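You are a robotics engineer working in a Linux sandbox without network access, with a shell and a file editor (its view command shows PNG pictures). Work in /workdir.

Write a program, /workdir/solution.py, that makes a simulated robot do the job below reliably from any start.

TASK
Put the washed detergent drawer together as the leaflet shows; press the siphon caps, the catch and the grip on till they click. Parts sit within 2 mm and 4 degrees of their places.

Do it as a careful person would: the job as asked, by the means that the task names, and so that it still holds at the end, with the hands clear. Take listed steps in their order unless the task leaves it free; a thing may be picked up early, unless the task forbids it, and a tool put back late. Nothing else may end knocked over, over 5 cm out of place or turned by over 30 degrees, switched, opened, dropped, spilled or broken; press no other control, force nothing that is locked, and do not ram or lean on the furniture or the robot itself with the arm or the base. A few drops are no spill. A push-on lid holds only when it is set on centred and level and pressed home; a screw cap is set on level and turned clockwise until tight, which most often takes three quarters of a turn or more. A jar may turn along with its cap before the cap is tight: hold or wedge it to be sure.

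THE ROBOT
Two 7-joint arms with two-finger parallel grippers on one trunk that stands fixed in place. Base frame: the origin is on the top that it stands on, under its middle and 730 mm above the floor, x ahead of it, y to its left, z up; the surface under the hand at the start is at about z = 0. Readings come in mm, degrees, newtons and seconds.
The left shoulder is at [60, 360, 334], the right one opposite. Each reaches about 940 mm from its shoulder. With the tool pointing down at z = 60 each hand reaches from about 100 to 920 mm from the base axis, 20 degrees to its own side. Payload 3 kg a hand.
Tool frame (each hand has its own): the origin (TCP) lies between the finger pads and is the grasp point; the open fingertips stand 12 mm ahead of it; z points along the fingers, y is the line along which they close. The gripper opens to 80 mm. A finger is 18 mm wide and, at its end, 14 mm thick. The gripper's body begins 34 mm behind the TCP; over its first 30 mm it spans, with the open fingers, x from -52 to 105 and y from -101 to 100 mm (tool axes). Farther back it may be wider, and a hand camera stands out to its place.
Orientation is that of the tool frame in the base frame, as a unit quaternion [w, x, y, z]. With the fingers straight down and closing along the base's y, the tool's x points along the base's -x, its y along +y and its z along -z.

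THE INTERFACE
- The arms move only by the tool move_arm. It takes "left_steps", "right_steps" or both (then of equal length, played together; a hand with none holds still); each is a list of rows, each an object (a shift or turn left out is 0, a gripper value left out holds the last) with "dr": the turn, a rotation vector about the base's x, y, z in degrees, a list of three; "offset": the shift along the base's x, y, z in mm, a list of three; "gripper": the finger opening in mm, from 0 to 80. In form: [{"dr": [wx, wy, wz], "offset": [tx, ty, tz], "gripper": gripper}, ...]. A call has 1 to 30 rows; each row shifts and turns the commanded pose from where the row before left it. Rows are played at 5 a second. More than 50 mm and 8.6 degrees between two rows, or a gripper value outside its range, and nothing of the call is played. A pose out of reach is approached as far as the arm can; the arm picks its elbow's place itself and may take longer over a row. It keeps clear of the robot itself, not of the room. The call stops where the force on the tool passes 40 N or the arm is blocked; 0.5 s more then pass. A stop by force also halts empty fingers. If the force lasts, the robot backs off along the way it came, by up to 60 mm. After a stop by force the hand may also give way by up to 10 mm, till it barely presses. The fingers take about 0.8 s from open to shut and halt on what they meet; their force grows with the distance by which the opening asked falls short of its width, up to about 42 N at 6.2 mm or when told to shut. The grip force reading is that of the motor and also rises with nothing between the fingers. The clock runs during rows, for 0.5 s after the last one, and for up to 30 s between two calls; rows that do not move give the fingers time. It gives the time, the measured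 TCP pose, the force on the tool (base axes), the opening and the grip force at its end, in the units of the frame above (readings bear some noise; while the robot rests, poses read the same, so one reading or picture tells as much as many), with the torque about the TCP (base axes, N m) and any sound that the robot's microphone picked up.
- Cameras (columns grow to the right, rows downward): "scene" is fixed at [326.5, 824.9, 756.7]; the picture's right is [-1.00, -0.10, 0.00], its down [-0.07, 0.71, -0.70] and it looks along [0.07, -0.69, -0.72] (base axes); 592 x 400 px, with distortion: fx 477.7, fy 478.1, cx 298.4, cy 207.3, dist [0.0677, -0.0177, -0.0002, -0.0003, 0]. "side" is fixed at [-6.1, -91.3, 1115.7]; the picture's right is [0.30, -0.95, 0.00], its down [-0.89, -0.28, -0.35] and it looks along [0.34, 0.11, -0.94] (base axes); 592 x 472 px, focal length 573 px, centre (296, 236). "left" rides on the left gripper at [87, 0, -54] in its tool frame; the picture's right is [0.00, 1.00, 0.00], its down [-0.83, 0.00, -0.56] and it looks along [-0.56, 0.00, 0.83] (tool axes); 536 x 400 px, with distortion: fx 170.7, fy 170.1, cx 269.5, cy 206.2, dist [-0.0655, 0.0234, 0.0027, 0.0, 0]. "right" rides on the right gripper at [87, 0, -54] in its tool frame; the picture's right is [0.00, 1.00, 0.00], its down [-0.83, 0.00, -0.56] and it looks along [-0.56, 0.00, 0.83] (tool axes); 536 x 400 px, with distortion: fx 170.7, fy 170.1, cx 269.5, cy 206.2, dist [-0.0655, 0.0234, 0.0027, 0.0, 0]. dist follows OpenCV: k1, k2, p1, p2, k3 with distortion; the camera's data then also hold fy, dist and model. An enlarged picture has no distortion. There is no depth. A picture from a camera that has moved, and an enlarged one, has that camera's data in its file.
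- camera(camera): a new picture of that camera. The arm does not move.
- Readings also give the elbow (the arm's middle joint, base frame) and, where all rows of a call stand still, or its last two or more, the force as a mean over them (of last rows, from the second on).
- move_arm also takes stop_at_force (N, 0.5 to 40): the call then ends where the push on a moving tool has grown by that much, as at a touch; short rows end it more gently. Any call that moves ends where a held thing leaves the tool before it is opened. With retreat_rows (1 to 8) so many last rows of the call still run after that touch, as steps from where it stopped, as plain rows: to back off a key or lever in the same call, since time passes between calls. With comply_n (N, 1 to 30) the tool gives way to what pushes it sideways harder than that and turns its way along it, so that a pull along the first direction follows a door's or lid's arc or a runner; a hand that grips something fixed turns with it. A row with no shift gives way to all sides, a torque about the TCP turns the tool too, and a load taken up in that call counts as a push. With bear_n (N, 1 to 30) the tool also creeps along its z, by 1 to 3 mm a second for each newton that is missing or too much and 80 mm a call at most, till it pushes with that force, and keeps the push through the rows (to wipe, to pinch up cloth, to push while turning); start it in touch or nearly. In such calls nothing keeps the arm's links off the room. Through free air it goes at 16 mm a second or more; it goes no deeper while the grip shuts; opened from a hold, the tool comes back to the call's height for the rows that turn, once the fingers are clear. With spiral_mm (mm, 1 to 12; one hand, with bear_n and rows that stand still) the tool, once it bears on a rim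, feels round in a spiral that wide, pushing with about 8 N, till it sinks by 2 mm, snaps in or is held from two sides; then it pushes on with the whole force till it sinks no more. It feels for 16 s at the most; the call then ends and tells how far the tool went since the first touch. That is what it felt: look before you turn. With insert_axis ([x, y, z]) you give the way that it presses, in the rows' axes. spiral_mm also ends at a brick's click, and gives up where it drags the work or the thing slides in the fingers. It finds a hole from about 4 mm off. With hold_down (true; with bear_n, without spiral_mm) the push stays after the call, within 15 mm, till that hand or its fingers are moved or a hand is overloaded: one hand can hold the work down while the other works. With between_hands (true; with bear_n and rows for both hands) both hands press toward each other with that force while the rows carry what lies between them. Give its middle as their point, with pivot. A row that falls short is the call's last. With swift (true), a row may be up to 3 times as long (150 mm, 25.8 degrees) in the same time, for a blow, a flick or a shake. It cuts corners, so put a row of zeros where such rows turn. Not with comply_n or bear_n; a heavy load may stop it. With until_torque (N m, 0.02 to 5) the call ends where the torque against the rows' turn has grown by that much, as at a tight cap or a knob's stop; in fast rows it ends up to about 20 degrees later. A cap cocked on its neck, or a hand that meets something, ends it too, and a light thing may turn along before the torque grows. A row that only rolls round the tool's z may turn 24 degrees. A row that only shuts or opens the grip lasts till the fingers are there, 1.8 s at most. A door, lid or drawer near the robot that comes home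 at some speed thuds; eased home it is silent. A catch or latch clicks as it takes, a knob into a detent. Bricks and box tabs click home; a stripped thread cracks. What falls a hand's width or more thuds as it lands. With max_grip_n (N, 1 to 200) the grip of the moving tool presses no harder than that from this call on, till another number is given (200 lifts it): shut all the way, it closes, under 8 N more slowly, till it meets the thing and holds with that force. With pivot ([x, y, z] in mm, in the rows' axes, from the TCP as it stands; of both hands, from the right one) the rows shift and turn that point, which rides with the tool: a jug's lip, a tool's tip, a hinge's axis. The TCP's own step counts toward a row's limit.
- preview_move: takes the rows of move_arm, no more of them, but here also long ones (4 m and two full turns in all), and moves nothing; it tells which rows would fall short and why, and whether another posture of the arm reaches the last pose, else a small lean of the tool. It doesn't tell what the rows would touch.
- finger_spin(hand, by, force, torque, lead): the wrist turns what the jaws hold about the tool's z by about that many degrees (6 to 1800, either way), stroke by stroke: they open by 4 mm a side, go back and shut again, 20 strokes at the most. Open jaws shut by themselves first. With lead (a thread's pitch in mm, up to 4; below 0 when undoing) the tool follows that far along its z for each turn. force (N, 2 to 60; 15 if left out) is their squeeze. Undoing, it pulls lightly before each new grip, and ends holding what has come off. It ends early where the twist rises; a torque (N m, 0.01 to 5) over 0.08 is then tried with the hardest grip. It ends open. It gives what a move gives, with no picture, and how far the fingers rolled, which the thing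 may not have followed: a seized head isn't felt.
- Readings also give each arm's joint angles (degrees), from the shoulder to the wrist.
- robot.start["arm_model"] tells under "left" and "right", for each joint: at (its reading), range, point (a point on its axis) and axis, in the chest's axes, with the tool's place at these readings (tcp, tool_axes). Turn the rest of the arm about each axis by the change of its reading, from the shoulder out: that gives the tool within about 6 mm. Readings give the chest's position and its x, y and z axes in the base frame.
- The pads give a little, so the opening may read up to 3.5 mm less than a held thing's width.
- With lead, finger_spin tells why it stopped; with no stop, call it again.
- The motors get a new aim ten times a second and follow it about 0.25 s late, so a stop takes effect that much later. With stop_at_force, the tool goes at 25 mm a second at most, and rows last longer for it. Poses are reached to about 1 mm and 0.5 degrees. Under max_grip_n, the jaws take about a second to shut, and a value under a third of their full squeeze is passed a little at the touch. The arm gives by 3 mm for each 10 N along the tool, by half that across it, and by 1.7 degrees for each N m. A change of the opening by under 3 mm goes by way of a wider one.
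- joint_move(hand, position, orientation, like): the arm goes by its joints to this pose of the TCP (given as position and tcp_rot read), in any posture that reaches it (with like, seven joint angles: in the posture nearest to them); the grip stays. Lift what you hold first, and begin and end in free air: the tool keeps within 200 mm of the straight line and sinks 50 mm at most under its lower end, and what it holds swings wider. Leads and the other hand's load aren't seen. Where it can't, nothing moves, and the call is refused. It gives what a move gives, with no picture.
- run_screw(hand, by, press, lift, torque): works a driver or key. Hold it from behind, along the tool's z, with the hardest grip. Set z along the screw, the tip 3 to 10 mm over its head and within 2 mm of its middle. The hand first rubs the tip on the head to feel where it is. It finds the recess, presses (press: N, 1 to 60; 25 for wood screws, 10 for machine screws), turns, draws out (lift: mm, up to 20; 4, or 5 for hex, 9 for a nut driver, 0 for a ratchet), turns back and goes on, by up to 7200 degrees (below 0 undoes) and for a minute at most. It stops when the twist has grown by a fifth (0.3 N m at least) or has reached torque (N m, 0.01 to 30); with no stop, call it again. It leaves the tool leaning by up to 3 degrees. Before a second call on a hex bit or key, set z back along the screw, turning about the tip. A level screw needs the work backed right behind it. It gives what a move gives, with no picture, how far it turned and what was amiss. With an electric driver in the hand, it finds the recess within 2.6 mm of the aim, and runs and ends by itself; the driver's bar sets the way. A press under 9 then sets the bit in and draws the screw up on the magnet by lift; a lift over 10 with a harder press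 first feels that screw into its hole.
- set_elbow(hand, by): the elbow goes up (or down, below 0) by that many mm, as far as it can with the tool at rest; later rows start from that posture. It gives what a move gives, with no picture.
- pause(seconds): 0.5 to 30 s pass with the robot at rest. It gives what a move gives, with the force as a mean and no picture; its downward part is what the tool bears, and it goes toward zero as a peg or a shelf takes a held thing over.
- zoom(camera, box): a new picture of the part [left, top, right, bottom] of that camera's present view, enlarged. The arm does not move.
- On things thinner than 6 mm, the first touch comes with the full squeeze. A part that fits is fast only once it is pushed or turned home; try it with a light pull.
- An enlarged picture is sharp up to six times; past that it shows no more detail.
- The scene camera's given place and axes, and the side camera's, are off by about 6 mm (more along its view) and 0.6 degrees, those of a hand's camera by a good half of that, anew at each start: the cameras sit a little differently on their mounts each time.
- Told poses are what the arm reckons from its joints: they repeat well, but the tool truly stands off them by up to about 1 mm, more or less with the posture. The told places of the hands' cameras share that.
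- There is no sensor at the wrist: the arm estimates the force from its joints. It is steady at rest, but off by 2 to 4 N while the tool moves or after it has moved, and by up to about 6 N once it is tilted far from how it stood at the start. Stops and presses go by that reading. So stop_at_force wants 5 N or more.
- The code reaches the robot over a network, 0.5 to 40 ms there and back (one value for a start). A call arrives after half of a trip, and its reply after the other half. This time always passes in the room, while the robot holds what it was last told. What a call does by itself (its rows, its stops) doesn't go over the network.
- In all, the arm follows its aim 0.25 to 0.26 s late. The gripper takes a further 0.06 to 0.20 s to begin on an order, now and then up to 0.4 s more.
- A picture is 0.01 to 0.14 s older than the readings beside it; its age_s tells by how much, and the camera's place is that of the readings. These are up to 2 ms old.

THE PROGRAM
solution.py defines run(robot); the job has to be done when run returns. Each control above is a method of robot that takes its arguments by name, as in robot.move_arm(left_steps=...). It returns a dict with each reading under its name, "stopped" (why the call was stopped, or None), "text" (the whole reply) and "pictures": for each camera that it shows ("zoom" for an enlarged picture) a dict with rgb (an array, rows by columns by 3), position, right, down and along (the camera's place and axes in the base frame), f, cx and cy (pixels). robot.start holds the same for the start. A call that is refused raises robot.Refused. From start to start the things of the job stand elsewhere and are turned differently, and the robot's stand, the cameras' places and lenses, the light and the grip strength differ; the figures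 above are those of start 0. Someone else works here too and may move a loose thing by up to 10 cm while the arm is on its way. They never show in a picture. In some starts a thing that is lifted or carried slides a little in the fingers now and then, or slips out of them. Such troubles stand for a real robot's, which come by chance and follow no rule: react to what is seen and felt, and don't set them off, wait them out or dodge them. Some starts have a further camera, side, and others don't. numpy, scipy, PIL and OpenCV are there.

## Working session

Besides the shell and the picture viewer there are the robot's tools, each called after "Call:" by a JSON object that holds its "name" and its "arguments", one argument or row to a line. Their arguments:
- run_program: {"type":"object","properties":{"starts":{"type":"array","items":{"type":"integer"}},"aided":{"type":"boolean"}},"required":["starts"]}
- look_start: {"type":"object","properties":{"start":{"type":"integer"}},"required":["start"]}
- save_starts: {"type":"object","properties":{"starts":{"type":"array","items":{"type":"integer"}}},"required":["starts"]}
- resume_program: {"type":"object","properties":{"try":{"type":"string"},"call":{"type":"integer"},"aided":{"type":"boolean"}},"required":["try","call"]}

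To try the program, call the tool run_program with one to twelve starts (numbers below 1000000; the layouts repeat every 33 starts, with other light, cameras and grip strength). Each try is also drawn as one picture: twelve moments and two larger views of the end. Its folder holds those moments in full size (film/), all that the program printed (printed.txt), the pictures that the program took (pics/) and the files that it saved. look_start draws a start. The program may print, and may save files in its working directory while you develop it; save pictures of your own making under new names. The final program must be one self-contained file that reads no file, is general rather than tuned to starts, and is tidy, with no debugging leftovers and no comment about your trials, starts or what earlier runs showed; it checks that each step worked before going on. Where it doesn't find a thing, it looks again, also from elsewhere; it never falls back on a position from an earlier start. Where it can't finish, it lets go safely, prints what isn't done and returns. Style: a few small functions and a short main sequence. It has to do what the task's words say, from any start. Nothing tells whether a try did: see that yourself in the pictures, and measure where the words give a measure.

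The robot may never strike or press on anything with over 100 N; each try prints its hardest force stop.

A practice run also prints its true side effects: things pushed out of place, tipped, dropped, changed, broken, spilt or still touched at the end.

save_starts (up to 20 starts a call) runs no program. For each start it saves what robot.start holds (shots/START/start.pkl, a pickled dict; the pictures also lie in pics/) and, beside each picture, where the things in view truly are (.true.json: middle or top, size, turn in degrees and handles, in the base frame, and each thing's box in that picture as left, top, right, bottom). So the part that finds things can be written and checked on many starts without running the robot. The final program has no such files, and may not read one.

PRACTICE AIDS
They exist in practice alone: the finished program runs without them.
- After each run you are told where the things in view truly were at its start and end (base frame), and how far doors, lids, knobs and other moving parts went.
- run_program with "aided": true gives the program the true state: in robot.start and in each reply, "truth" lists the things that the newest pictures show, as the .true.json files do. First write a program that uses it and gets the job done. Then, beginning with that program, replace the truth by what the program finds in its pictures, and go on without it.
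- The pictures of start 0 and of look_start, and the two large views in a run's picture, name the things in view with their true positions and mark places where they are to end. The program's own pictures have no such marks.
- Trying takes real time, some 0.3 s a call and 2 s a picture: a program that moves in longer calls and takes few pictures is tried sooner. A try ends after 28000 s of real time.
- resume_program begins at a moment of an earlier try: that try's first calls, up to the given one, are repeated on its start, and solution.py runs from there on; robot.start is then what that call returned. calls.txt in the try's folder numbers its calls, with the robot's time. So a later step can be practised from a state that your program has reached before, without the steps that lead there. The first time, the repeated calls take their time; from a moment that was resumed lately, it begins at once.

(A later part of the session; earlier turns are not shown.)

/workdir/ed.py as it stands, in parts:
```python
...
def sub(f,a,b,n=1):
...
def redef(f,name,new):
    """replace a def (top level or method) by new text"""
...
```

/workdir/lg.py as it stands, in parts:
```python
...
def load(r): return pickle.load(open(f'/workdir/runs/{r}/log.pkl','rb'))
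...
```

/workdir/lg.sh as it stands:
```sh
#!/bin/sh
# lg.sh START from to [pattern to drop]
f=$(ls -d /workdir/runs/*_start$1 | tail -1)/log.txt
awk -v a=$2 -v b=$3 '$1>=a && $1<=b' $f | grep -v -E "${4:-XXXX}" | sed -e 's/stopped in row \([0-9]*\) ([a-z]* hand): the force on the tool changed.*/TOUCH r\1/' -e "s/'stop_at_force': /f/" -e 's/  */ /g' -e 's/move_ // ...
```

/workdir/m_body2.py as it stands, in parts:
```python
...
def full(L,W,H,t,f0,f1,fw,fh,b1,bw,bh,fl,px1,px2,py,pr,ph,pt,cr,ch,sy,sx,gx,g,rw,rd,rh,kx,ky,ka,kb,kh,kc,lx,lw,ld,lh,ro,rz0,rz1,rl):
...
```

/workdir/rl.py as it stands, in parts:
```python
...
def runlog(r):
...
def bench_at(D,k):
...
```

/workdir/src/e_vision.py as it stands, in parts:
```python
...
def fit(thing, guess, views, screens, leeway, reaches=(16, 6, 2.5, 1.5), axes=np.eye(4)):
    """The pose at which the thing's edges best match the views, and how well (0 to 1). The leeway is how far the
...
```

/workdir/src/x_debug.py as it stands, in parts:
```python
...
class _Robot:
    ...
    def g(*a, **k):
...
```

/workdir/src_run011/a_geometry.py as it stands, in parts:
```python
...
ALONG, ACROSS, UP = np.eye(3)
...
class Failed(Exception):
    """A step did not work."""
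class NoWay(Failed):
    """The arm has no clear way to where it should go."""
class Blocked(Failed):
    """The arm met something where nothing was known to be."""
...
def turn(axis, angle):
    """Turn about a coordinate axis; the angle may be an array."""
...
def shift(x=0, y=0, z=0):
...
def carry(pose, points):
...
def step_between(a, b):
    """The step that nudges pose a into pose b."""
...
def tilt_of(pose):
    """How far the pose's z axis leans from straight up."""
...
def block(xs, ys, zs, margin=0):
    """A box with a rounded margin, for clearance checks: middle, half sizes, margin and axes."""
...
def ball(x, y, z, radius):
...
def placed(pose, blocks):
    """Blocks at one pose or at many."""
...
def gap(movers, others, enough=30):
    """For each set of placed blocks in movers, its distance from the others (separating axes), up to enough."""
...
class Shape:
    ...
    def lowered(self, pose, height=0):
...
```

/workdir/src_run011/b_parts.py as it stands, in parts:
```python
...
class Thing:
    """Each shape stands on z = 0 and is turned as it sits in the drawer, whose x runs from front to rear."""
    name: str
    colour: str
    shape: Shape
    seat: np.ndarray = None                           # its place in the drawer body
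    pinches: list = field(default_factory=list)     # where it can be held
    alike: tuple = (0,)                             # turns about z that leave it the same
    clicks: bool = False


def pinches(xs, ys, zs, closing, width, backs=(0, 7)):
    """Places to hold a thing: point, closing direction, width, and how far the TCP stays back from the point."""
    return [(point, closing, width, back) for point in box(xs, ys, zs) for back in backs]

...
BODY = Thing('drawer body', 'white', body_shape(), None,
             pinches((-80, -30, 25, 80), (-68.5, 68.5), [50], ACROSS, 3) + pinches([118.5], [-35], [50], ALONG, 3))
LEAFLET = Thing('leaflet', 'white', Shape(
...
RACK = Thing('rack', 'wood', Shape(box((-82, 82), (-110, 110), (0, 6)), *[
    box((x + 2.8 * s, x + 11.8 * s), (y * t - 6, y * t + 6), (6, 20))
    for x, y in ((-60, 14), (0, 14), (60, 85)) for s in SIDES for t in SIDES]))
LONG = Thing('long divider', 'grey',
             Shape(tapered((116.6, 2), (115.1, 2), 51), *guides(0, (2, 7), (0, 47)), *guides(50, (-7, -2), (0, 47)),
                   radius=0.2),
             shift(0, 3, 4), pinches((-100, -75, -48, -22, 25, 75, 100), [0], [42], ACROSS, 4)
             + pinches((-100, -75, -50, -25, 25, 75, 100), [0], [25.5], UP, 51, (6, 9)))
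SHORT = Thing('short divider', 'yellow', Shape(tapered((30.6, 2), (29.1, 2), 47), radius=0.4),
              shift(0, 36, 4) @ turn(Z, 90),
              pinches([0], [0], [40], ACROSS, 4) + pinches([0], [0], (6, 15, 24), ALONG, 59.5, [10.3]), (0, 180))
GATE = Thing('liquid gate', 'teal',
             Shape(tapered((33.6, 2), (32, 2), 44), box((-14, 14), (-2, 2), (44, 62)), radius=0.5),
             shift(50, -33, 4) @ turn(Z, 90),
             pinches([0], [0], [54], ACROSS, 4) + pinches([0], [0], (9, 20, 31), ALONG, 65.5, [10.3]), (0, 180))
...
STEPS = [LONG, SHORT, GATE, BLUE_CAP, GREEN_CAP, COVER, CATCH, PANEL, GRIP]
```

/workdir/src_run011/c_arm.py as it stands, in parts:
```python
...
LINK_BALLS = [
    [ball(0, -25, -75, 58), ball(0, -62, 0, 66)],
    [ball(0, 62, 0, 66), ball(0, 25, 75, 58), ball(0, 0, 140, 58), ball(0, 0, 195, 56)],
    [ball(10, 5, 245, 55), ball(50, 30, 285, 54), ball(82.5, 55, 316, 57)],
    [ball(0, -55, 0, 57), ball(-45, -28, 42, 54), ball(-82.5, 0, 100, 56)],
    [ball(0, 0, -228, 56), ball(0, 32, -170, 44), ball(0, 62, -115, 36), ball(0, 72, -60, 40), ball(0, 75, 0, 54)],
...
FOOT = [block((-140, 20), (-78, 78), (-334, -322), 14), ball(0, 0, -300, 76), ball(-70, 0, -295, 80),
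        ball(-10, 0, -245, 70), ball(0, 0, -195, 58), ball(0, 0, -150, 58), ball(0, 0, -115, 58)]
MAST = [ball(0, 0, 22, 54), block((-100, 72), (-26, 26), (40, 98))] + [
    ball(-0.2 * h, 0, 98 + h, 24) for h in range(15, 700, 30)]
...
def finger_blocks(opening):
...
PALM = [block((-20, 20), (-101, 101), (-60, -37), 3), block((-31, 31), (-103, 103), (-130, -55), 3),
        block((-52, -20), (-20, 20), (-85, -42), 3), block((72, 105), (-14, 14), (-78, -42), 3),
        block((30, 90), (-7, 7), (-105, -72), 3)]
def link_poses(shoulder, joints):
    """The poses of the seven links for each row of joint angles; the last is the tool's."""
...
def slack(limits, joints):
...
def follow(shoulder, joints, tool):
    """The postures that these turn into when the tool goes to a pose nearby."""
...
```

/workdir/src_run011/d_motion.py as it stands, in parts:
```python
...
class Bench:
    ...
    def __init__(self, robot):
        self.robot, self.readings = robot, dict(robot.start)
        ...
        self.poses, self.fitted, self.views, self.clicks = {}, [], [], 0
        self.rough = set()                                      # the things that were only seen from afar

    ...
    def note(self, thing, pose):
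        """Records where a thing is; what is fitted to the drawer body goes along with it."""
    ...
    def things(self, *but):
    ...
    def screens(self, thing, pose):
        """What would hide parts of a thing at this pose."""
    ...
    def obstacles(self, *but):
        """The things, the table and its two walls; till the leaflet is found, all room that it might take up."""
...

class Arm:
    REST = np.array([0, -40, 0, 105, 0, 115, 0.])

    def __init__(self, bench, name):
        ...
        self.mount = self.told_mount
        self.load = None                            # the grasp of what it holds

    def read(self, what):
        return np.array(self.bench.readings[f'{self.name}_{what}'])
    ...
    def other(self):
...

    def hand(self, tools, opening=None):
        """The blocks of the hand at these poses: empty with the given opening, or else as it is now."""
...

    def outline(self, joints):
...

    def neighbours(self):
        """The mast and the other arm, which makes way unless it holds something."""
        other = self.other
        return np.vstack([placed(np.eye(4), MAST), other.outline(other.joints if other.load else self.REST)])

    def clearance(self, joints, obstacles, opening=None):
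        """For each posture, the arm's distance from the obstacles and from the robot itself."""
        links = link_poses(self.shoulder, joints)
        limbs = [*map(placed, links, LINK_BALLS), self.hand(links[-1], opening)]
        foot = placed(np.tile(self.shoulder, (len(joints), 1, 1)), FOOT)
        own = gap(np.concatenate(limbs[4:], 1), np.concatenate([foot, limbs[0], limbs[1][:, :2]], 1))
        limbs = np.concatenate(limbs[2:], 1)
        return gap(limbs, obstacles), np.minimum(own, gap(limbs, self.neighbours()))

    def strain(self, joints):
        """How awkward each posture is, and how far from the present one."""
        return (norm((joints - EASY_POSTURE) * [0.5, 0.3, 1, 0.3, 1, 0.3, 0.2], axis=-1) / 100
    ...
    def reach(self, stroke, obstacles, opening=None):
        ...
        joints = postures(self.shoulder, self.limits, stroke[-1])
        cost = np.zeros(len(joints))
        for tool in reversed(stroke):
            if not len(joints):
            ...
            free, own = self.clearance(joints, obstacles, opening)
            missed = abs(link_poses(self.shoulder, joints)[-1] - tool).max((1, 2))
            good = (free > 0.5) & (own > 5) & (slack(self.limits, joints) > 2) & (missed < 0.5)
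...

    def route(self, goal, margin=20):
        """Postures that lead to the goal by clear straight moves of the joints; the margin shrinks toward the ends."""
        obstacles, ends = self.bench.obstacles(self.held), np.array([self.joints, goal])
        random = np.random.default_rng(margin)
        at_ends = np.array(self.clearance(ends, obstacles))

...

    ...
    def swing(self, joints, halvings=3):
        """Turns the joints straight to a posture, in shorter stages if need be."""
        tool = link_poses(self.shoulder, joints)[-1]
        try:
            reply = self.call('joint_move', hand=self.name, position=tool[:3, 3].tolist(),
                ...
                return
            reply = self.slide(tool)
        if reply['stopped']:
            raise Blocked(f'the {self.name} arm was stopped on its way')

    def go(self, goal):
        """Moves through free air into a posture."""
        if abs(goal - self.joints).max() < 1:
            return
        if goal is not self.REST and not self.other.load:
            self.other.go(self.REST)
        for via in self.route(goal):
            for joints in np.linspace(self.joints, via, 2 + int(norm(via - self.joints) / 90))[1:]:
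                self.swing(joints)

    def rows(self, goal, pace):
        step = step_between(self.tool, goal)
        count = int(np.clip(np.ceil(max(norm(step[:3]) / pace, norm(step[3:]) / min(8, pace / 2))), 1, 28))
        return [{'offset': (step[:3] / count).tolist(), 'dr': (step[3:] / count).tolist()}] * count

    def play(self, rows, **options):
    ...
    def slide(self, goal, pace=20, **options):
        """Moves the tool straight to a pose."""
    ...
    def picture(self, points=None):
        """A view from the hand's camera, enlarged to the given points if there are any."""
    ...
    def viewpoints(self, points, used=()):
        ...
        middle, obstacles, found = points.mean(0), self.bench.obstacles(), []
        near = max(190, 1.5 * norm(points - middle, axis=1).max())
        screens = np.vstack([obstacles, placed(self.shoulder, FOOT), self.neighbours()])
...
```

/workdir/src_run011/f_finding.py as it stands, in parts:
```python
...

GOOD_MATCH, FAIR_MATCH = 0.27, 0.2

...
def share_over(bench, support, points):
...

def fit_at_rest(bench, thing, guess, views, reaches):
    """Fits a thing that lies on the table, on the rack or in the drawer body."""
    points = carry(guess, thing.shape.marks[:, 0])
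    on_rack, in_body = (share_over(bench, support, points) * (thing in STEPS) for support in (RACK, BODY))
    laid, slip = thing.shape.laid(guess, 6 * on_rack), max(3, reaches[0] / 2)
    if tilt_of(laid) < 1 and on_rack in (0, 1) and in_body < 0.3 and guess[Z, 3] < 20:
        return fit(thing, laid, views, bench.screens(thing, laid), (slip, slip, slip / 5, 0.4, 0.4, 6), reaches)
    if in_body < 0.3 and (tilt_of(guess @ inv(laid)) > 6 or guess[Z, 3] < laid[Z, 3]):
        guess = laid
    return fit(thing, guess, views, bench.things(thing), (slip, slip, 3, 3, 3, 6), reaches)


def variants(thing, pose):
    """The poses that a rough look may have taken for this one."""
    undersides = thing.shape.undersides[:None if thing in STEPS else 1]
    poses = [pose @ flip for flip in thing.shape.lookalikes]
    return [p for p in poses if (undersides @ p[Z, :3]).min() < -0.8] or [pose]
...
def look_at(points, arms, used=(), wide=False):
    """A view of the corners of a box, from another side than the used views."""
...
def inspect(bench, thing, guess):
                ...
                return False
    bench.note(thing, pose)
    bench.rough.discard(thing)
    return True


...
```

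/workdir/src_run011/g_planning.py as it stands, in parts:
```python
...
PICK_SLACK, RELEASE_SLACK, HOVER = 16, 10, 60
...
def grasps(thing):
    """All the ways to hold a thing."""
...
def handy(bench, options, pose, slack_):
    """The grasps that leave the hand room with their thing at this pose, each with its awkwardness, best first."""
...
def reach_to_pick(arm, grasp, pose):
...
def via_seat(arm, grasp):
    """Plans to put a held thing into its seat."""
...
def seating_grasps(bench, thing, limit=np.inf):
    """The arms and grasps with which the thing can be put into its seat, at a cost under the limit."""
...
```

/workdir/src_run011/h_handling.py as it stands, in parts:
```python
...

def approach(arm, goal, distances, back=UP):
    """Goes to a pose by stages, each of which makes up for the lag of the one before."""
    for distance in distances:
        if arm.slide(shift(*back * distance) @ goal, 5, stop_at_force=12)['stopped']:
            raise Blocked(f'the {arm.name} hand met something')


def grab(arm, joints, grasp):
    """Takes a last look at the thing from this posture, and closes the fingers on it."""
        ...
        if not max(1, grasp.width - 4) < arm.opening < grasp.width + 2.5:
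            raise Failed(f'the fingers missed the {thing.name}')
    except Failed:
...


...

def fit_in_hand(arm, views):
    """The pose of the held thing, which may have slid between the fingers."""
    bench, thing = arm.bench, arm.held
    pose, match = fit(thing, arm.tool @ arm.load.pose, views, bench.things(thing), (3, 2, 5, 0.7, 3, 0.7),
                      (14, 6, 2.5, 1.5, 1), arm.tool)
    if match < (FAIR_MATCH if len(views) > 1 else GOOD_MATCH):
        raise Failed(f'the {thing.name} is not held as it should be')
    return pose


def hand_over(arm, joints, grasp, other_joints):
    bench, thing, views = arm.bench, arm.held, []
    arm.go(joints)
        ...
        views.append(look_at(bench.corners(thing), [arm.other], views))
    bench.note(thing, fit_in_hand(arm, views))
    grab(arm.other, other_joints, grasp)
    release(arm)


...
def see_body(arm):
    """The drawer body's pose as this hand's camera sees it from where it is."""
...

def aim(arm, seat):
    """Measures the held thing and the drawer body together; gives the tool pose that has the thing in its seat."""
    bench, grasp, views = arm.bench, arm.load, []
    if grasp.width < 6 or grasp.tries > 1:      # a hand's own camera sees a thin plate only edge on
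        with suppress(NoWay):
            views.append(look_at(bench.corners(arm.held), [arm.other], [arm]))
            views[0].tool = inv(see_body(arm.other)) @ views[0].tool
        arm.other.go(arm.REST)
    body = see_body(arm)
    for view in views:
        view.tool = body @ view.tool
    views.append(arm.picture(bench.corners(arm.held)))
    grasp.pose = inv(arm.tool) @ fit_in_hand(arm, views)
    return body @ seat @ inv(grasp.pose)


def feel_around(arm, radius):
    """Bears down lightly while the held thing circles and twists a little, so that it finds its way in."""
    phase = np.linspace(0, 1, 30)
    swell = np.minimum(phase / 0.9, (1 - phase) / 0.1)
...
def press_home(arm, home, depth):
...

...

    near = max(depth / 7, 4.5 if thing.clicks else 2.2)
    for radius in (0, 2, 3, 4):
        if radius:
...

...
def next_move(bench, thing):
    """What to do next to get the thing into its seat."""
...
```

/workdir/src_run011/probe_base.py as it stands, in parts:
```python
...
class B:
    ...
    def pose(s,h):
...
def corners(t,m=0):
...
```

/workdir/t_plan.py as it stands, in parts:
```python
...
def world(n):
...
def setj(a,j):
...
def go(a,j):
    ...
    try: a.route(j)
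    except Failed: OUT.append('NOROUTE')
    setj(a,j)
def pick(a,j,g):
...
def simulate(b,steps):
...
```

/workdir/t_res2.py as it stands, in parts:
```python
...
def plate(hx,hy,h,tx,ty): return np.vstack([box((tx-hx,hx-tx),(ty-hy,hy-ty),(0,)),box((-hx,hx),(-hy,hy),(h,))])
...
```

```bash
cd /workdir && cat > feel.sh <<'E'
#!/bin/sh
# per part: number of feel_around calls in each press_home (! = failed), and body shift
for d in /workdir/runs/$1_start*; do awk -v s=${d##*start} '/> assemble/{t=$5} /> press_home/{n=0} / feel_around /{n++} /< press_home/{print t,n} /FAILED press_home/{print t,n"!"s}' $d/log.txt; done | awk '{a[$1]=a[$1]" "$2} END{for(k in a)print k":"a[k]}'
E
chmod +x feel.sh; ./feel.sh '01[01]'; P='truth (long|short|fill|front|pull|siph|leaf|liq|deter)|next_move|REFUSED|go [lr] joint|fit.*drawer'; ./lg.sh 85 360 397 "$P" 140 | head -30; echo 67; ./lg.sh 67 251 258 "$P" 140
```

```text
pull: 0 0 0 0 2 0 0 0 0 0 0 0
filling: 1 3!39 1 1 1 2 1 1 1 0 0 1 0 0
front: 1 0 1 0 0 0 0 0 0 0 1 0
liquid: 0 0 0 0 0 0 0 0 0 3!78 0 0 0 0
short: 0 0 0 0 0 0 0 0 0 0 0 0 0 0 3!87 3!87 3!87 0
long: 0 0 0 0 0 0 0 0 0 0 0 0 0 0 0 0 0
release: 0 0 0 0 0 0 0 0 0 0 0 0
green: 0 0 0 0 0 0 0 0 0 0 0 0 0
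blue: 0 0 0 0 0 0 0 0 0 0 0 0 0
 360 705 fit 349 view 72 release catch match 0.53 moved [-0.5 2.7 -0.1 0.1 0. 1. ] [623.5 236.1 -0.1] yaw 90.2 tilt 0.1
 361 705 grab r 1 [0 0 0] -> [624.2, 217.3, 73.6] F [3.1, 0.1, -2.7] w 41.7 
 362 706 approach r 7 [ -1.4 10.3 -28.9] {f12} -> [622.2, 227.7, 45.8] F [2.2, -1.0, -0.8] w 41.7 
 363 708 approach r 4 [ 0.6 4.5 -18.5] {f12} -> [623.3, 232.2, 26.8] F [0.5, 0.7, 0.1] w 41.7 
 364 710 approach r 3 [ -0.5 3.2 -11.1] {f12} -> [622.4, 235.8, 15.8] F [1.7, -0.1, -1.7] w 41.7 
 365 711 truth release catch (623.0, 234.0, 15.0) 90.0 0
 365 711 grab r 1 [0 0 0] -> [622.5, 235.9, 16.1] F [1.3, 0.1, -1.6] w 25.8 
 366 712 truth release catch (623.0, 233.0, 29.0) 90.0 1
 366 712 pick r 4 [ 0. 0. 33.] -> [622.9, 235.5, 48.5] F [0.8, 0.1, -1.1] w 25.5 
 366 713 < pick right cpu 1 
 366 713 > insert right
 368 714 truth release catch (384.0, 294.0, 50.0) 96.0 2
 369 716 truth release catch (127.0, 207.0, 69.0) 107.0 0
 369 718 > aim right
 371 718 fit 351 view 74 release catch match 0.25 moved [-0.3 -0.3 -8.3 1.3 0.5 0. ] [126.8 208.9 65. ] yaw 106.9 tilt 1.3
 371 718 < FAILED aim right : the release catch is not held as it should be
 371 718 < FAILED insert right : the release catch is not held as it should be
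 371 718 > insert right
 373 719 truth release catch (129.0, 208.0, 78.0) 107.0 0
 373 720 > aim right
 374 720 truth release catch (129.0, 208.0, 77.0) 107.0 0
 381 730 < FAILED aim right : the release catch is not held as it should be
 381 730 < FAILED insert right : the release catch is not held as it should be
 381 730 > insert right
 381 730 > aim right
 389 740 < FAILED aim right : the release catch is not held as it should be
 389 740 < FAILED insert right : the release catch is not held as it should be
 389 740 > set_down right
 390 740 truth release catch (337.0, 66.0, 72.0) 71.0 4
 391 744 truth release catch (348.0, -125.0, 28.0) 45.0 0
67
 251 449 grab r 1 [0 0 0] -> [265.3, 10.6, 71.3] F [-1.9, 0.4, 1.1] w 38.4 
 252 451 approach r 6 [ 0.2 6.8 -28.4] {f12} -> [265.5, 18.2, 43.3] F [-0.8, 2.0, 1.3] w 38.4 
 253 452 approach r 4 [ 0.3 4. -17.8] {f12} -> [265.7, 21.1, 25.1] F [0.5, 1.0, -0.4] w 38.4 
 254 454 approach r 3 [ 0.2 4.3 -11.1] {f12} -> [265.4, 25.1, 14.8] F [0.0, 2.6, 0.7] w 38.4 TOUCH r3
 255 455 release r 1 [0 0 0] -> [265.3, 25.2, 14.6] F [-0.1, 2.3, 1.2] w 38.4 
 256 456 release r 5 [ -1. -16. 57.8] -> [265.0, 9.2, 72.5] F [-0.8, 1.2, 0.6] w 80.0 
 256 458 < FAILED pick right : the right hand met something
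 256 458 > survey
```

```bash
cd /workdir && cat > e1.py <<'E'
from ed import *
sub('c',"MAST = [","KEEP_OUT = [block((-140, 4), (-3, 3), (-334, -206), 92)]      # the robot keeps its hands this far from an arm's foot\nMAST = [")
redef('d','clearance','''
    def clearance(self, joints, obstacles, opening=None):
        """For each posture, the arm's distance from the obstacles and from the robot itself."""
        links = link_poses(self.shoulder, joints)
        limbs = [*map(placed, links, LINK_BALLS), self.hand(links[-1], opening)]
        foot = placed(np.tile(self.shoulder, (len(joints), 1, 1)), FOOT)
        own = gap(np.concatenate(limbs[4:], 1), np.concatenate([foot, limbs[0], limbs[1][:, :2]], 1))
        kept_out = gap(placed(links[-1], PALM), np.vstack([placed(arm.shoulder, KEEP_OUT) for arm in self.bench.arms]))
        limbs = np.concatenate(limbs[2:], 1)
        return gap(limbs, obstacles), np.min([own, kept_out, gap(limbs, self.neighbours())], 0)
''')
sub('d',"        self.load = None                            # the grasp of what it holds\n","        self.load = None                            # the grasp of what it holds\n        self.mishaps = []                           # the tool poses at which something went wrong\n")
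sub('d',"        cost = np.zeros(len(joints))\n","        cost = np.full(len(joints), 6. * sum(norm(step_between(np.array(stroke), pose), axis=1).min() < 10 for pose in self.mishaps))\n")
sub('d','''            reply = self.slide(tool)
        if reply['stopped']:
            raise Blocked(f'the {self.name} arm was stopped on its way')
''','''            reply = self.slide(tool)
        self.check(reply, tool, 12)

    def check(self, reply, goal, tolerance):
        """Makes sure that a move got to its goal."""
        if norm((self.tool - goal)[:3, 3]) > tolerance:
            if reply['stopped']:
                raise Blocked(f'the {self.name} arm met something')
            raise NoWay(f'the {self.name} arm fell short')

    @contextmanager
    def attempt(self, tool):
        """Remembers the tool pose if what is tried there fails, so that another is chosen next time."""
        try:
            yield
        except Failed:
            self.mishaps.append(tool)
            raise
''')
sub('d','''        for via in self.route(goal):
            for joints in np.linspace(self.joints, via, 2 + int(norm(via - self.joints) / 90))[1:]:
                self.swing(joints)
''','''        with self.attempt(link_poses(self.shoulder, goal)[-1]):
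            for via in self.route(goal):
                for joints in np.linspace(self.joints, via, 2 + int(norm(via - self.joints) / 90))[1:]:
                    self.swing(joints)
''')
sub('d',"        except Failed:\n            self.mishaps","        except (NoWay, Blocked):\n            self.mishaps")
redef('h','approach','''
def approach(arm, goal, distances, back=UP):
    """Goes to a pose by stages, each of which makes up for the lag of the one before."""
    with arm.attempt(goal):
        for distance in distances:
            stage = shift(*back * distance) @ goal
            arm.check(arm.slide(stage, 5, stop_at_force=12), stage, 3)
''')
sub('h',"            raise Failed(f'the fingers missed","            arm.mishaps.append(goal)\n            raise Failed(f'the fingers missed")
sub('b',"ACROSS, 3) + pinches([118.5], [-35], [50], ALONG, 3))","ACROSS, 4) + pinches([118.5], [-35], [50], ALONG, 4))")
redef('h','fit_in_hand','''
def fit_in_hand(arm, views):
    """The pose of the held thing, which may have slid or turned between the fingers, and how well it matches."""
    results = []
    for sag, pivot in ((0, 0), (10, 0), (0, -8), (0, 8), (18, 0), (0, -18), (0, 18)):
        guess = shift(z=-sag) @ arm.tool @ turn(Y, pivot) @ arm.load.pose
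        results.append(fit(arm.held, guess, views, arm.bench.things(arm.held), (3, 2, 5, 0.7, 3, 0.7),
                           (14, 6, 2.5, 1.5, 1), arm.tool))
        if results[-1][1] > SURE_MATCH:
            break
    return max(results, key=itemgetter(1))
''')
sub('h','''    bench.note(thing, fit_in_hand(arm, views))
''','''    bench.note(thing, fit_in_hand(arm, views)[0])
''')
redef('h','aim','''
def aim(arm, seat):
    """Measures the held thing and the drawer body together; gives the tool pose that has the thing in its seat."""
    bench, grasp, thing = arm.bench, arm.load, arm.held
    own, aside = arm.picture(bench.corners(thing)), None
    held, match = fit_in_hand(arm, [own])
    if thing.plate or grasp.tries > 1 or match < GOOD_MATCH:        # a hand's own camera sees a plate only edge on
        with suppress(NoWay):
            aside, body_from_aside = look_at(bench.corners(thing), [arm.other], [own]), see_body(arm.other)
        arm.other.go(arm.REST)
    body = see_body(arm)
    if aside:
        aside.tool = body @ inv(body_from_aside) @ aside.tool
        held, match = fit_in_hand(arm, [own, aside])
    if match < FAIR_MATCH:
        raise Failed(f'the {thing.name} is not held as it should be')
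    grasp.pose = inv(own.tool) @ held
    return body @ seat @ inv(grasp.pose)
''')
sub('f',"GOOD_MATCH, FAIR_MATCH = 0.27, 0.2","SURE_MATCH, GOOD_MATCH, FAIR_MATCH = 0.35, 0.27, 0.2")
sub('b',"    clicks: bool = False\n","    clicks: bool = False\n\n    @property\n    def plate(self):\n        return self.shape.size[Y] < 15\n")
sub('h',"    for radius in (0, 2, 3, 4):","    for radius in (0, 1.5) if thing.plate else (0, 2, 3, 4):")
E
python3 e1.py; cat > t_s.py <<'E'
from t_plan import *
from rl import runlog,bench_at
import rl
for r,th in (('87',SHORT),('92',GATE)):
    b=bench_at(runlog(r),'next_move'); pose=b.poses[th]
    H=handy(b,grasps(th),pose,PICK_SLACK); print(pose[:3,3],tilt_of(pose),len(H),[[round(reach_to_pick(a,g,pose)[0],1) for a in b.arms] for _,g in H])
    tk=list(seating_grasps(b,th)); print(len(tk)); wrist = [ball(0, 0, -132, 47), ball(0, 0, -187, 48)]
    for _,given in H:
        hand = placed(inv(given.pose), wrist + PALM + finger_blocks(given.width + RELEASE_SLACK))
        print(inv(given.pose)[:3,3],inv(given.pose)[:3,0],max(gap(placed(inv(t.pose)[None], wrist + PALM + finger_blocks(t.width + PICK_SLACK)), hand)[0] for a,t in tk))
    print(simulate(b,[th]))
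E
python3 t_s.py
```

```text
[405.5    3.34   0.27] 89.45289093906555 0 []
40
 | div NONE !
[ 551.59 -181.      0.96] 89.5059182053805 0 []
28
 | gat NONE !
```

```bash
cd /workdir && cat > e1.py <<'E'
from ed import *
redef('f','fit_at_rest','''
def fit_at_rest(bench, thing, guess, views, reaches):
    """Fits a thing that lies flat on the table or the rack, or else is propped up somehow."""
    points = carry(guess, thing.shape.marks[:, 0])
    on_rack, in_body = (share_over(bench, support, points) * (thing in STEPS) for support in (RACK, BODY))
    laid, slip, level = thing.shape.laid(guess, 6 * round(on_rack)), max(3, reaches[0] / 2), (guess, 0)
    if in_body < 0.3:
        level = fit(thing, laid, views, bench.screens(thing, laid), (slip, slip, slip / 5, 0.4, 0.4, 6), reaches)
    if thing not in STEPS or level[1] > SURE_MATCH and on_rack in (0, 1) and tilt_of(laid) < 1:
        return level
    if on_rack or in_body or gap(placed(laid[None], thing.shape.blocks), bench.things(thing)) < 5:
        start = max(guess, thing.shape.lowered(guess, 6 * on_rack), key=lambda pose: pose[Z, 3])
        propped = fit(thing, start, views, bench.things(thing), (slip, slip, 3, 5, 5, 6), reaches)
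        return propped if propped[1] > 1.1 * level[1] else level
    return level
''')
sub('b',"[10.3]","[9.6]",2)
sub('f','''    bench.note(thing, pose)
    bench.rough.discard(thing)
    return True''','''    bench.note(thing, max(pose, thing.shape.lowered(pose, 6 * int(share_over(bench, RACK, carry(pose, thing.shape.corners)) * (thing in STEPS))), key=lambda p: p[Z, 3]))
    bench.rough.discard(thing)
    return True''')
E
python3 e1.py; sed -i 's/pose=b.poses\[th\]/pose=b.poses[th]=th.shape.lowered(b.poses[th])/' t_s.py; python3 t_s.py & python3 t_plan.py 8 4 21 26 20 18; wait
```

```text
8  | div l15 NOROUTE down(vider 350,-425 t0) r0 | l0 | l0 | l0 | r0 | r0 | r0 | r0 | l0 44s
[405.5    3.34   2.28] 89.45289093906555 0 []
40
 | div r0 down(panel 350,-425 t0) r1 over(0,-0)
[ 551.59 -181.      2.4 ] 89.5059182053805 6 [[np.float64(0.9), np.float64(0.6)], [np.float64(1.2), np.float64(0.8)], [np.float64(0.9), np.float64(0.6)], [np.float64(1.2), np.float64(0.8)], [np.float64(0.9), np.float64(0.6)], [np.float64(1.2), np.float64(0.8)]]
28
[0.  9.6 9. ] [-0. -0.  1.] -3.029437319177706
[0.  9.6 9. ] [ 0. -0. -1.] 18.301237490990193
[ 0.   9.6 20. ] [-0. -0.  1.] -3.029437308177709
[ 0.   9.6 20. ] [ 0. -0. -1.] 13.146390712087612
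[ 0.   9.6 31. ] [-0. -0.  1.] -1.2512626615546658
[ 0.   9.6 31. ] [ 0. -0. -1.] 8.999999997116138
 | gat r1 down( gate 400,-336 t65) l0 down( gate 525,-161 t65) l0 over(0,-0)
4  | div l0 over(100,-22) | l0 | l45 | cap r0 down(panel 475,-375 t0) r45 down(n cap 275,-475 t0) r0 | l0 | r0 | r0 | r15 | gri l0 down( grip 400,-225 t0) r30 104s
21  | r0 | l0 | r15 | r0 | r0 | r0 | cat drag[17.  0. 12.] r15 down(catch 600,-150 t0) r0 | r0 | gri l0 down( grip 400,-100 t0) r0 80s
26  | div l0 over(75,-22) | l0 | l0 | r0 | r0 | r0 | cat drag[-0.  3. 12.] r0 down(catch 350,-150 t0) r0 | l0 | l0 47s
20  | l0 | r0 | r0 | r0 | r0 | r0 | cat l45 down(catch 375,-75 t0) r0 | r0 | r15 36s
18  | div l60 down(vider 275,-475 t0) r0 | l0 | l0 | r0 | r0 | l0 | l0 | r0 | l0 30s
```

```bash
cd /workdir && cat > e1.py <<'E'
from ed import *
redef('d','neighbours','''
    def neighbours(self):
        """The mast, and the other arm where it rests."""
        return np.vstack([placed(np.eye(4), MAST), self.other.outline(self.REST)])
''')
sub('d',"        obstacles, ends = self.bench.obstacles(self.held), np.array([self.joints, goal])\n        random = np.random.default_rng(margin)\n",
"        obstacles = np.vstack([self.bench.obstacles(self.held), self.other.outline(self.other.joints)])\n        ends, random = np.array([self.joints, goal]), self.bench.random\n")
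sub('d',"        self.rough = set()   ","        self.random = np.random.default_rng(0)\n        self.rough = set()   ")
sub('d',"        near = max(190,","        if self.other.load:\n            obstacles = np.vstack([obstacles, self.other.outline(self.other.joints)])\n        near = max(190,")
E
python3 e1.py; cat > t_s.py <<'E'
from t_plan import *
import t_plan
b,T=world(8); act=ds.next_move(b,LONG); a,j,g=act.args; print(j,inv(g.pose)[:3,3])
pose=b.poses[LONG]
for c,gg in handy(b,grasps(LONG),pose,PICK_SLACK):
    for arm in b.arms:
        k,jj=reach_to_pick(arm,gg,pose)
        if k<np.inf: print(arm.name,round(c,1),round(k,1),jj.round(),inv(gg.pose)[:3,3].round(),(180-tilt_of(pose@inv(gg.pose))).round(),round(via_seat(arm,gg)[0],1))
act(); act=ds.next_move(b,LONG); k=act.args[1]; print(k)
print(np.array(a.clearance(np.linspace(j,k,15),b.obstacles(LONG))).round())
E
python3 t_s.py | cut -c1-150 | (head -24; echo; tail -3)
```

```text
[ 14.3    9.7   20.28 155.51 159.11 -30.4   -8.85] [101.81   0.    48.76]
left 6.3 7.9 [ 14.  10.  20. 156. 159. -30.  -9.] [102.   0.  49.] 15.0 inf
left 6.3 8.1 [ 19.   9.  15. 155. 161. -30. 169.] [102.   0.  49.] 15.0 inf
[-53.57  48.32 -14.75  90.3    8.3   29.17  21.  ]
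[[ 30.   9.   4. -44. -31. -18. -12. -29. -34. -27.  -5.  14. -24.  26.  30.]
 [ 26.  30.  30.  30.  30.  30.  30.  30.  30.  30.  30.  30.  30.  30.  30.]]
```

```bash
cd /workdir && cat >> t_s.py <<'E'
print('to rest',np.array(a.clearance(np.linspace(j,a.REST,15),b.obstacles(LONG))).round())
j2=follow(a.shoulder,j[None],shift(z=33)@link_poses(a.shoulder,j)[-1]@shift(z=60))[0]; setj(a,j2)
print('to rest',j2,np.array(a.clearance(np.linspace(j2,a.REST,15),b.obstacles(LONG))).round())
for goal in (a.REST,k,k,k):
    t=time.time()
    try: print(a.route(goal).round().tolist(),time.time()-t)
    except NoWay: print('none',time.time()-t)
E
python3 t_s.py | tail -8; python3 t_map.py 8 5 9 18
```

```text
to rest [[ 30.   2.  13.  30.  30.  28. -10. -15.   5.  30.  30.  30.  30.  30.  30.]
 [ 26.  30.  30.  30.  30.  30.  30.  30.  30.  30.  30.  30.  30.  30.  30.]]
to rest [ 16.58  13.34  18.   157.68 153.18 -25.4   -2.54] [[ 25. -16. -23.  12.  30.  30.   8.  -1.  14.  30.  30.  30.  30.  30.  30.]
 [  8.  30.  30.  30.  30.  30.  30.  30.  30.  30.  30.  30.  30.  30.  30.]]
none 2.6592800617218018
none 1.8887503147125244
none 2.2462973594665527
none 1.9432435035705566
```

View /workdir/pics/m.png

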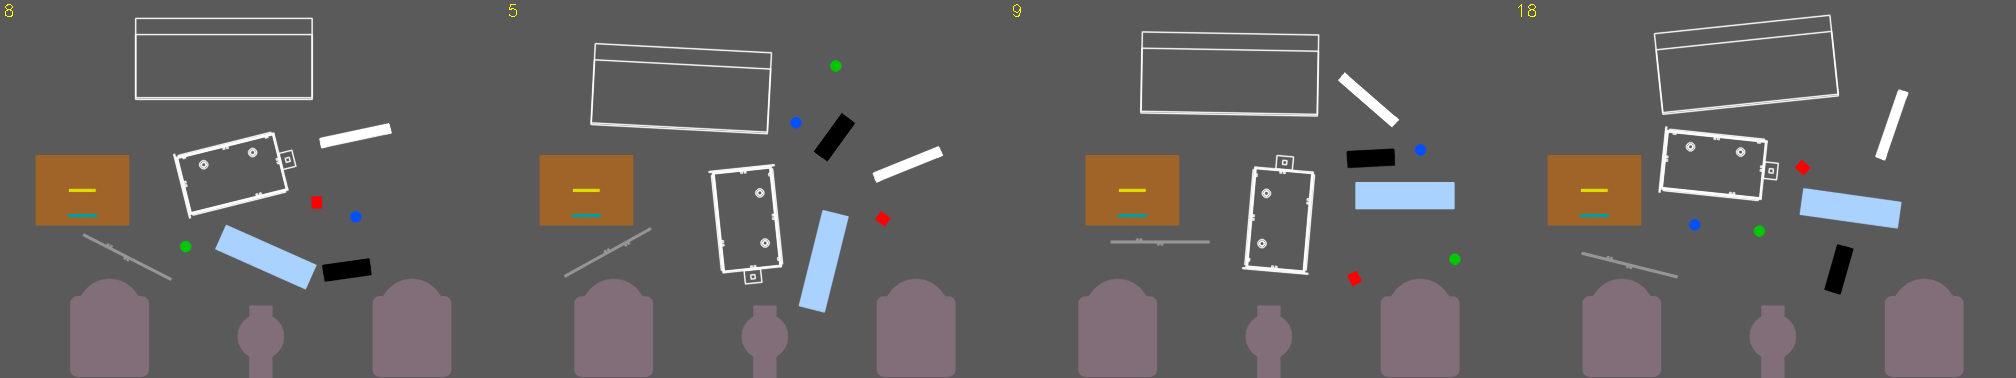

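```bash
cd /workdir && cat > e1.py <<'E'
from ed import *
redef('d','route','''
    def waypoints(self, ends):
        """Postures worth trying between two others: scattered about the straight way, and raised above it."""
        random = self.bench.random
        vias = ends[0] + random.uniform(-0.1, 1.1, (80, 1)).clip(0, 1) * (ends[1] - ends[0])
        detours = (self.REST - vias) * random.uniform(0, 1, vias.shape) + random.normal(0, 20, vias.shape)
        line = np.linspace(*ends, 7)
        raised = [follow(self.shoulder, line, shift(z=rise) @ self.tool_at(line)) for rise in (30, 60, 100)]
        return np.vstack([vias + random.uniform(0, 1, (80, 1)) * detours, *raised])

    def route(self, goal):
        """Postures that lead to the goal by clear straight moves of the joints."""
        obstacles = np.vstack([self.bench.obstacles(self.held), self.other.outline(self.other.joints)])
        ends = np.array([self.joints, goal])
        at_ends = np.array(self.clearance(ends, obstacles))[..., None]

        def clear(joints):
            need = at_ends - 2 + margin ** 2 / 1000 * norm(joints - ends[:, None], axis=2)
            roomy = np.array(self.clearance(joints, obstacles)) > need.min(1).clip(None, margin)
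            return roomy.all(0) & (slack(self.limits, joints) > min(5, slack(self.limits, ends).min() - 0.1))

        def clear_part(a, b):
            line = np.linspace(a, b, 6 + int(norm(b - a) / 3))
            return line[:np.append(clear(line), False).argmin()]

        for margin, growth in ((20, 0), (13, 0), (13, 40), (6, 40), (6, 100)):
            vias, trees = self.waypoints(ends), [[end] for end in ends]
            for via, tree in product(vias[:growth], trees):
                via = via + self.bench.random.normal(0, 30, 7)
                line = clear_part(min(tree, key=lambda node: norm(node - via)), via)
                tree += [line[-3]] if len(line) > 4 else []
            nodes = np.vstack([ends, vias[clear(vias)], *trees[0][1:], *trees[1][1:]])
            heights = self.tool_at(nodes)[:, Z, 3] * bool(self.load)
            lengths = norm(nodes[:, None] - nodes, axis=2) + abs(heights[:, None] - heights) / 4 + 40
            path = shortest_path(lengths ** (1.5 if growth else 1),
                                 lambda a, b: np.allclose(clear_part(nodes[a], nodes[b])[-1], nodes[b]))
            if path:
                return nodes[path]
        raise NoWay(f'the {self.name} arm has no clear way')
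''')
sub('d','''class Arm:
''','''def shortest_path(lengths, passable):
    """The way from node 0 to node 1 of a graph whose links are only tested when they are needed."""
    passable = cache(passable)
    for _ in range(700):
        towards, path = dijkstra(lengths, indices=1, return_predecessors=True)[1], [0]
        while towards[path[-1]] >= 0:
            a, b = path[-1], towards[path[-1]]
            if not passable(a, b):
                lengths[a, b] = lengths[b, a] = np.inf
                break
            path.append(b)
        if path[-1] == 1:
            return path[1:]


class Arm:
''')
sub('d','''    def hand(self, tools, opening=None):''','''    def tool_at(self, joints):
        return link_poses(self.shoulder, joints)[-1]

    def hand(self, tools, opening=None):''')
sub('d',"missed = abs(link_poses(self.shoulder, joints)[-1] - tool)","missed = abs(self.tool_at(joints) - tool)")
sub('d',"        tool = link_poses(self.shoulder, joints)[-1]\n","        tool = self.tool_at(joints)\n")
sub('d',"self.attempt(link_poses(self.shoulder, goal)[-1])","self.attempt(self.tool_at(goal))")
E
python3 e1.py; cat > t_s.py <<'E'
from t_plan import *
b,T=world(8); act=ds.next_move(b,LONG); a,j,g=act.args
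act(); act=ds.next_move(b,LONG); k=act.args[1]; print(k)
j2=follow(a.shoulder,j[None],shift(z=33)@link_poses(a.shoulder,j)[-1]@shift(z=60))[0]; setj(a,j2)
for goal in (a.REST,k,k,k,k):
    t=time.time()
    try: R_=a.route(goal); print(a.tool_at(R_)[:,:3,3].round().astype(int).tolist(),time.time()-t)
    except NoWay: print('none',time.time()-t)
E
python3 t_s.py
```

```text
[-53.57  48.32 -14.75  90.3    8.3   29.17  21.  ]
none 6.381285667419434
none 10.8985116481781
none 7.144216775894165
none 11.041765451431274
[[247, 145, 127], [350, -323, 112], [350, -323, 82]] 5.8713555335998535
```

```bash
cd /workdir && cat > t_s.py <<'E'
from t_plan import *
b,T=world(8); act=ds.next_move(b,LONG); a,j,g=act.args
act(); k=np.array([-53.57,48.32,-14.75,90.3,8.3,29.17,21.])
j2=follow(a.shoulder,j[None],shift(z=33)@link_poses(a.shoulder,j)[-1]@shift(z=60))[0]; setj(a,j2)
sp=ds.shortest_path
def spy(l,p):
    n=[0,0]
    def q(a,b): r=p(a,b); n[int(r)]+=1; return r
    r=sp(l,q); print(len(l),n,r,np.isfinite(l[0]).sum(),np.isfinite(l[1]).sum()); return r
ds.shortest_path=spy
try: a.route(k)
except NoWay: pass
ob=b.obstacles(LONG)
for i in range(7):
    for s in (-1,1):
        print(i,s,np.array(a.clearance(j2+np.outer(np.arange(0,25,3)*s,np.eye(7)[i]),ob)).round().astype(int).tolist())
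E
python3 t_s.py
```

```text
21 [20, 0] None 1 20
40 [39, 0] None 1 39
61 [118, 1] None 2 59
58 [57, 0] None 1 57
106 [120, 7] [np.int32(40), np.int32(22), np.int32(23), np.int32(1)] 75 101
0 -1 [[25, 25, 27, 27, 26, 24, 25, 26, 27], [8, 7, 7, 7, 7, 7, 7, 7, 8]]
0 1 [[25, 27, 30, 30, 30, 30, 30, 30, 30], [8, 8, 8, 8, 8, 8, 8, 9, 9]]
1 -1 [[25, 19, 9, -4, 3, 13, 25, 30, 30], [8, 14, 24, 30, 30, 30, 30, 30, 30]]
1 1 [[25, 24, 14, 7, 0, -6, -12, -16, -19], [8, 1, -6, -14, -21, -29, -37, -45, -53]]
2 -1 [[25, 26, 28, 25, 22, 22, 24, 25, 30], [8, 6, 4, 3, 2, 3, 3, 3, 5]]
2 1 [[25, 28, 30, 28, 26, 25, 23, 22, 20], [8, 9, 11, 13, 15, 17, 20, 22, 24]]
3 -1 [[25, 6, -13, -18, -8, -5, -13, -16, -2], [8, 30, 30, 30, 30, 30, 30, 30, 30]]
3 1 [[25, 30, 30, 30, 30, 30, 30, 30, 30], [8, -15, -37, -56, -77, -82, -88, -87, -80]]
4 -1 [[25, 19, 14, 6, -8, -3, -9, -1, -4], [8, 2, 4, 7, 12, 16, 22, 28, 30]]
4 1 [[25, 30, 30, 30, 30, 30, 30, 30, 30], [8, 14, 20, 8, -9, -26, -43, -60, -73]]
5 -1 [[25, 30, 30, 30, 30, 30, 30, 30, 30], [8, 2, -1, -6, -8, -7, -5, -2, 3]]
5 1 [[25, 15, -3, -20, -36, -51, -66, -79, -92], [8, 14, 20, 27, 30, 30, 30, 30, 30]]
6 -1 [[25, 25, 25, 25, 25, 15, 4, -6, -4], [8, 1, -3, -5, -6, -8, -9, -10, -11]]
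6 1 [[25, 25, 26, 26, 27, 27, 28, 28, 28], [8, 14, 20, 26, 30, 23, 13, 4, 1]]
```

```bash
cd /workdir && cat > e1.py <<'E'
from ed import *
redef('d','waypoints','''
    def waypoints(self, ends):
        """Postures worth trying between two others: about the straight way, above it, and close to its ends."""
        random = self.bench.random
        vias = ends[0] + random.uniform(-0.1, 1.1, (80, 1)).clip(0, 1) * (ends[1] - ends[0])
        detours = (self.REST - vias) * random.uniform(0, 1, vias.shape) + random.normal(0, 20, vias.shape)
        line, near = np.tile(np.linspace(*ends, 7), (3, 1)), np.tile(ends, (16, 1))
        shifts = np.vstack([np.outer(np.repeat((30, 60, 100), 7), UP), random.uniform((-70, -70, 0), 70, (32, 3))])
        bases = np.vstack([line, near])
        shifted = follow(self.shoulder, bases, np.array([shift(*step) for step in shifts]) @ self.tool_at(bases))
        return np.vstack([vias + random.uniform(0, 1, (80, 1)) * detours, shifted]).clip(*(self.limits + (6, -6)).T)
''')
redef('d','route','''
    def route(self, goal):
        """Postures that lead to the goal by clear straight moves of the joints; the margin shrinks toward the ends."""
        obstacles = np.vstack([self.bench.obstacles(self.held), self.other.outline(self.other.joints)])
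        ends = np.array([self.joints, goal])
        at_ends = np.array(self.clearance(ends, obstacles))[..., None]

        def clear(joints):
            need = at_ends - 2 + margin ** 2 / 1000 * norm(joints - ends[:, None], axis=2)
            return (np.array(self.clearance(joints, obstacles)) > need.min(1).clip(None, margin)).all(0)

        def passable(a, b):
            return clear(np.linspace(nodes[a], nodes[b], int(lengths[a, b] / 3))).all()

        for margin in (20, 20, 14, 14, 10, 10, 6, 6, 6):
            vias = self.waypoints(ends)
            nodes = np.vstack([ends, vias[clear(vias)]])
            heights = self.tool_at(nodes)[:, Z, 3] * bool(self.load)
            lengths = norm(nodes[:, None] - nodes, axis=2) + abs(heights[:, None] - heights) / 4 + 40
            if path := shortest_path(lengths, passable):
                return nodes[path]
        raise NoWay(f'the {self.name} arm has no clear way')
''')
E
python3 e1.py; cat > t_s.py <<'E'
from t_plan import *
b,T=world(8); act=ds.next_move(b,LONG); a,j,g=act.args
act(); k=np.array([-53.57,48.32,-14.75,90.3,8.3,29.17,21.])
j2=follow(a.shoulder,j[None],shift(z=33)@link_poses(a.shoulder,j)[-1]@shift(z=60))[0]; setj(a,j2)
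for goal in (a.REST,k,k,k,k):
    t=time.time()
    try: R_=a.route(goal); print(a.tool_at(R_)[:,:3,3].round().astype(int).tolist(),time.time()-t)
    except NoWay: print('none',time.time()-t)
E
python3 t_s.py
```

```text
[[200, 456, 101], [406, 385, 372], [321, 360, 659]] 10.711516857147217
[[257, 430, 123], [306, 403, 163], [286, -296, 137], [350, -323, 82]] 12.51454758644104
[[250, 434, 126], [306, 403, 163], [322, -299, 139], [350, -323, 82]] 6.733458042144775
[[239, 472, 133], [306, 403, 163], [296, -257, 124], [350, -323, 82]] 1.8267579078674316
[[230, 461, 116], [306, 403, 163], [299, -325, 113], [350, -323, 82]] 5.432267427444458
```

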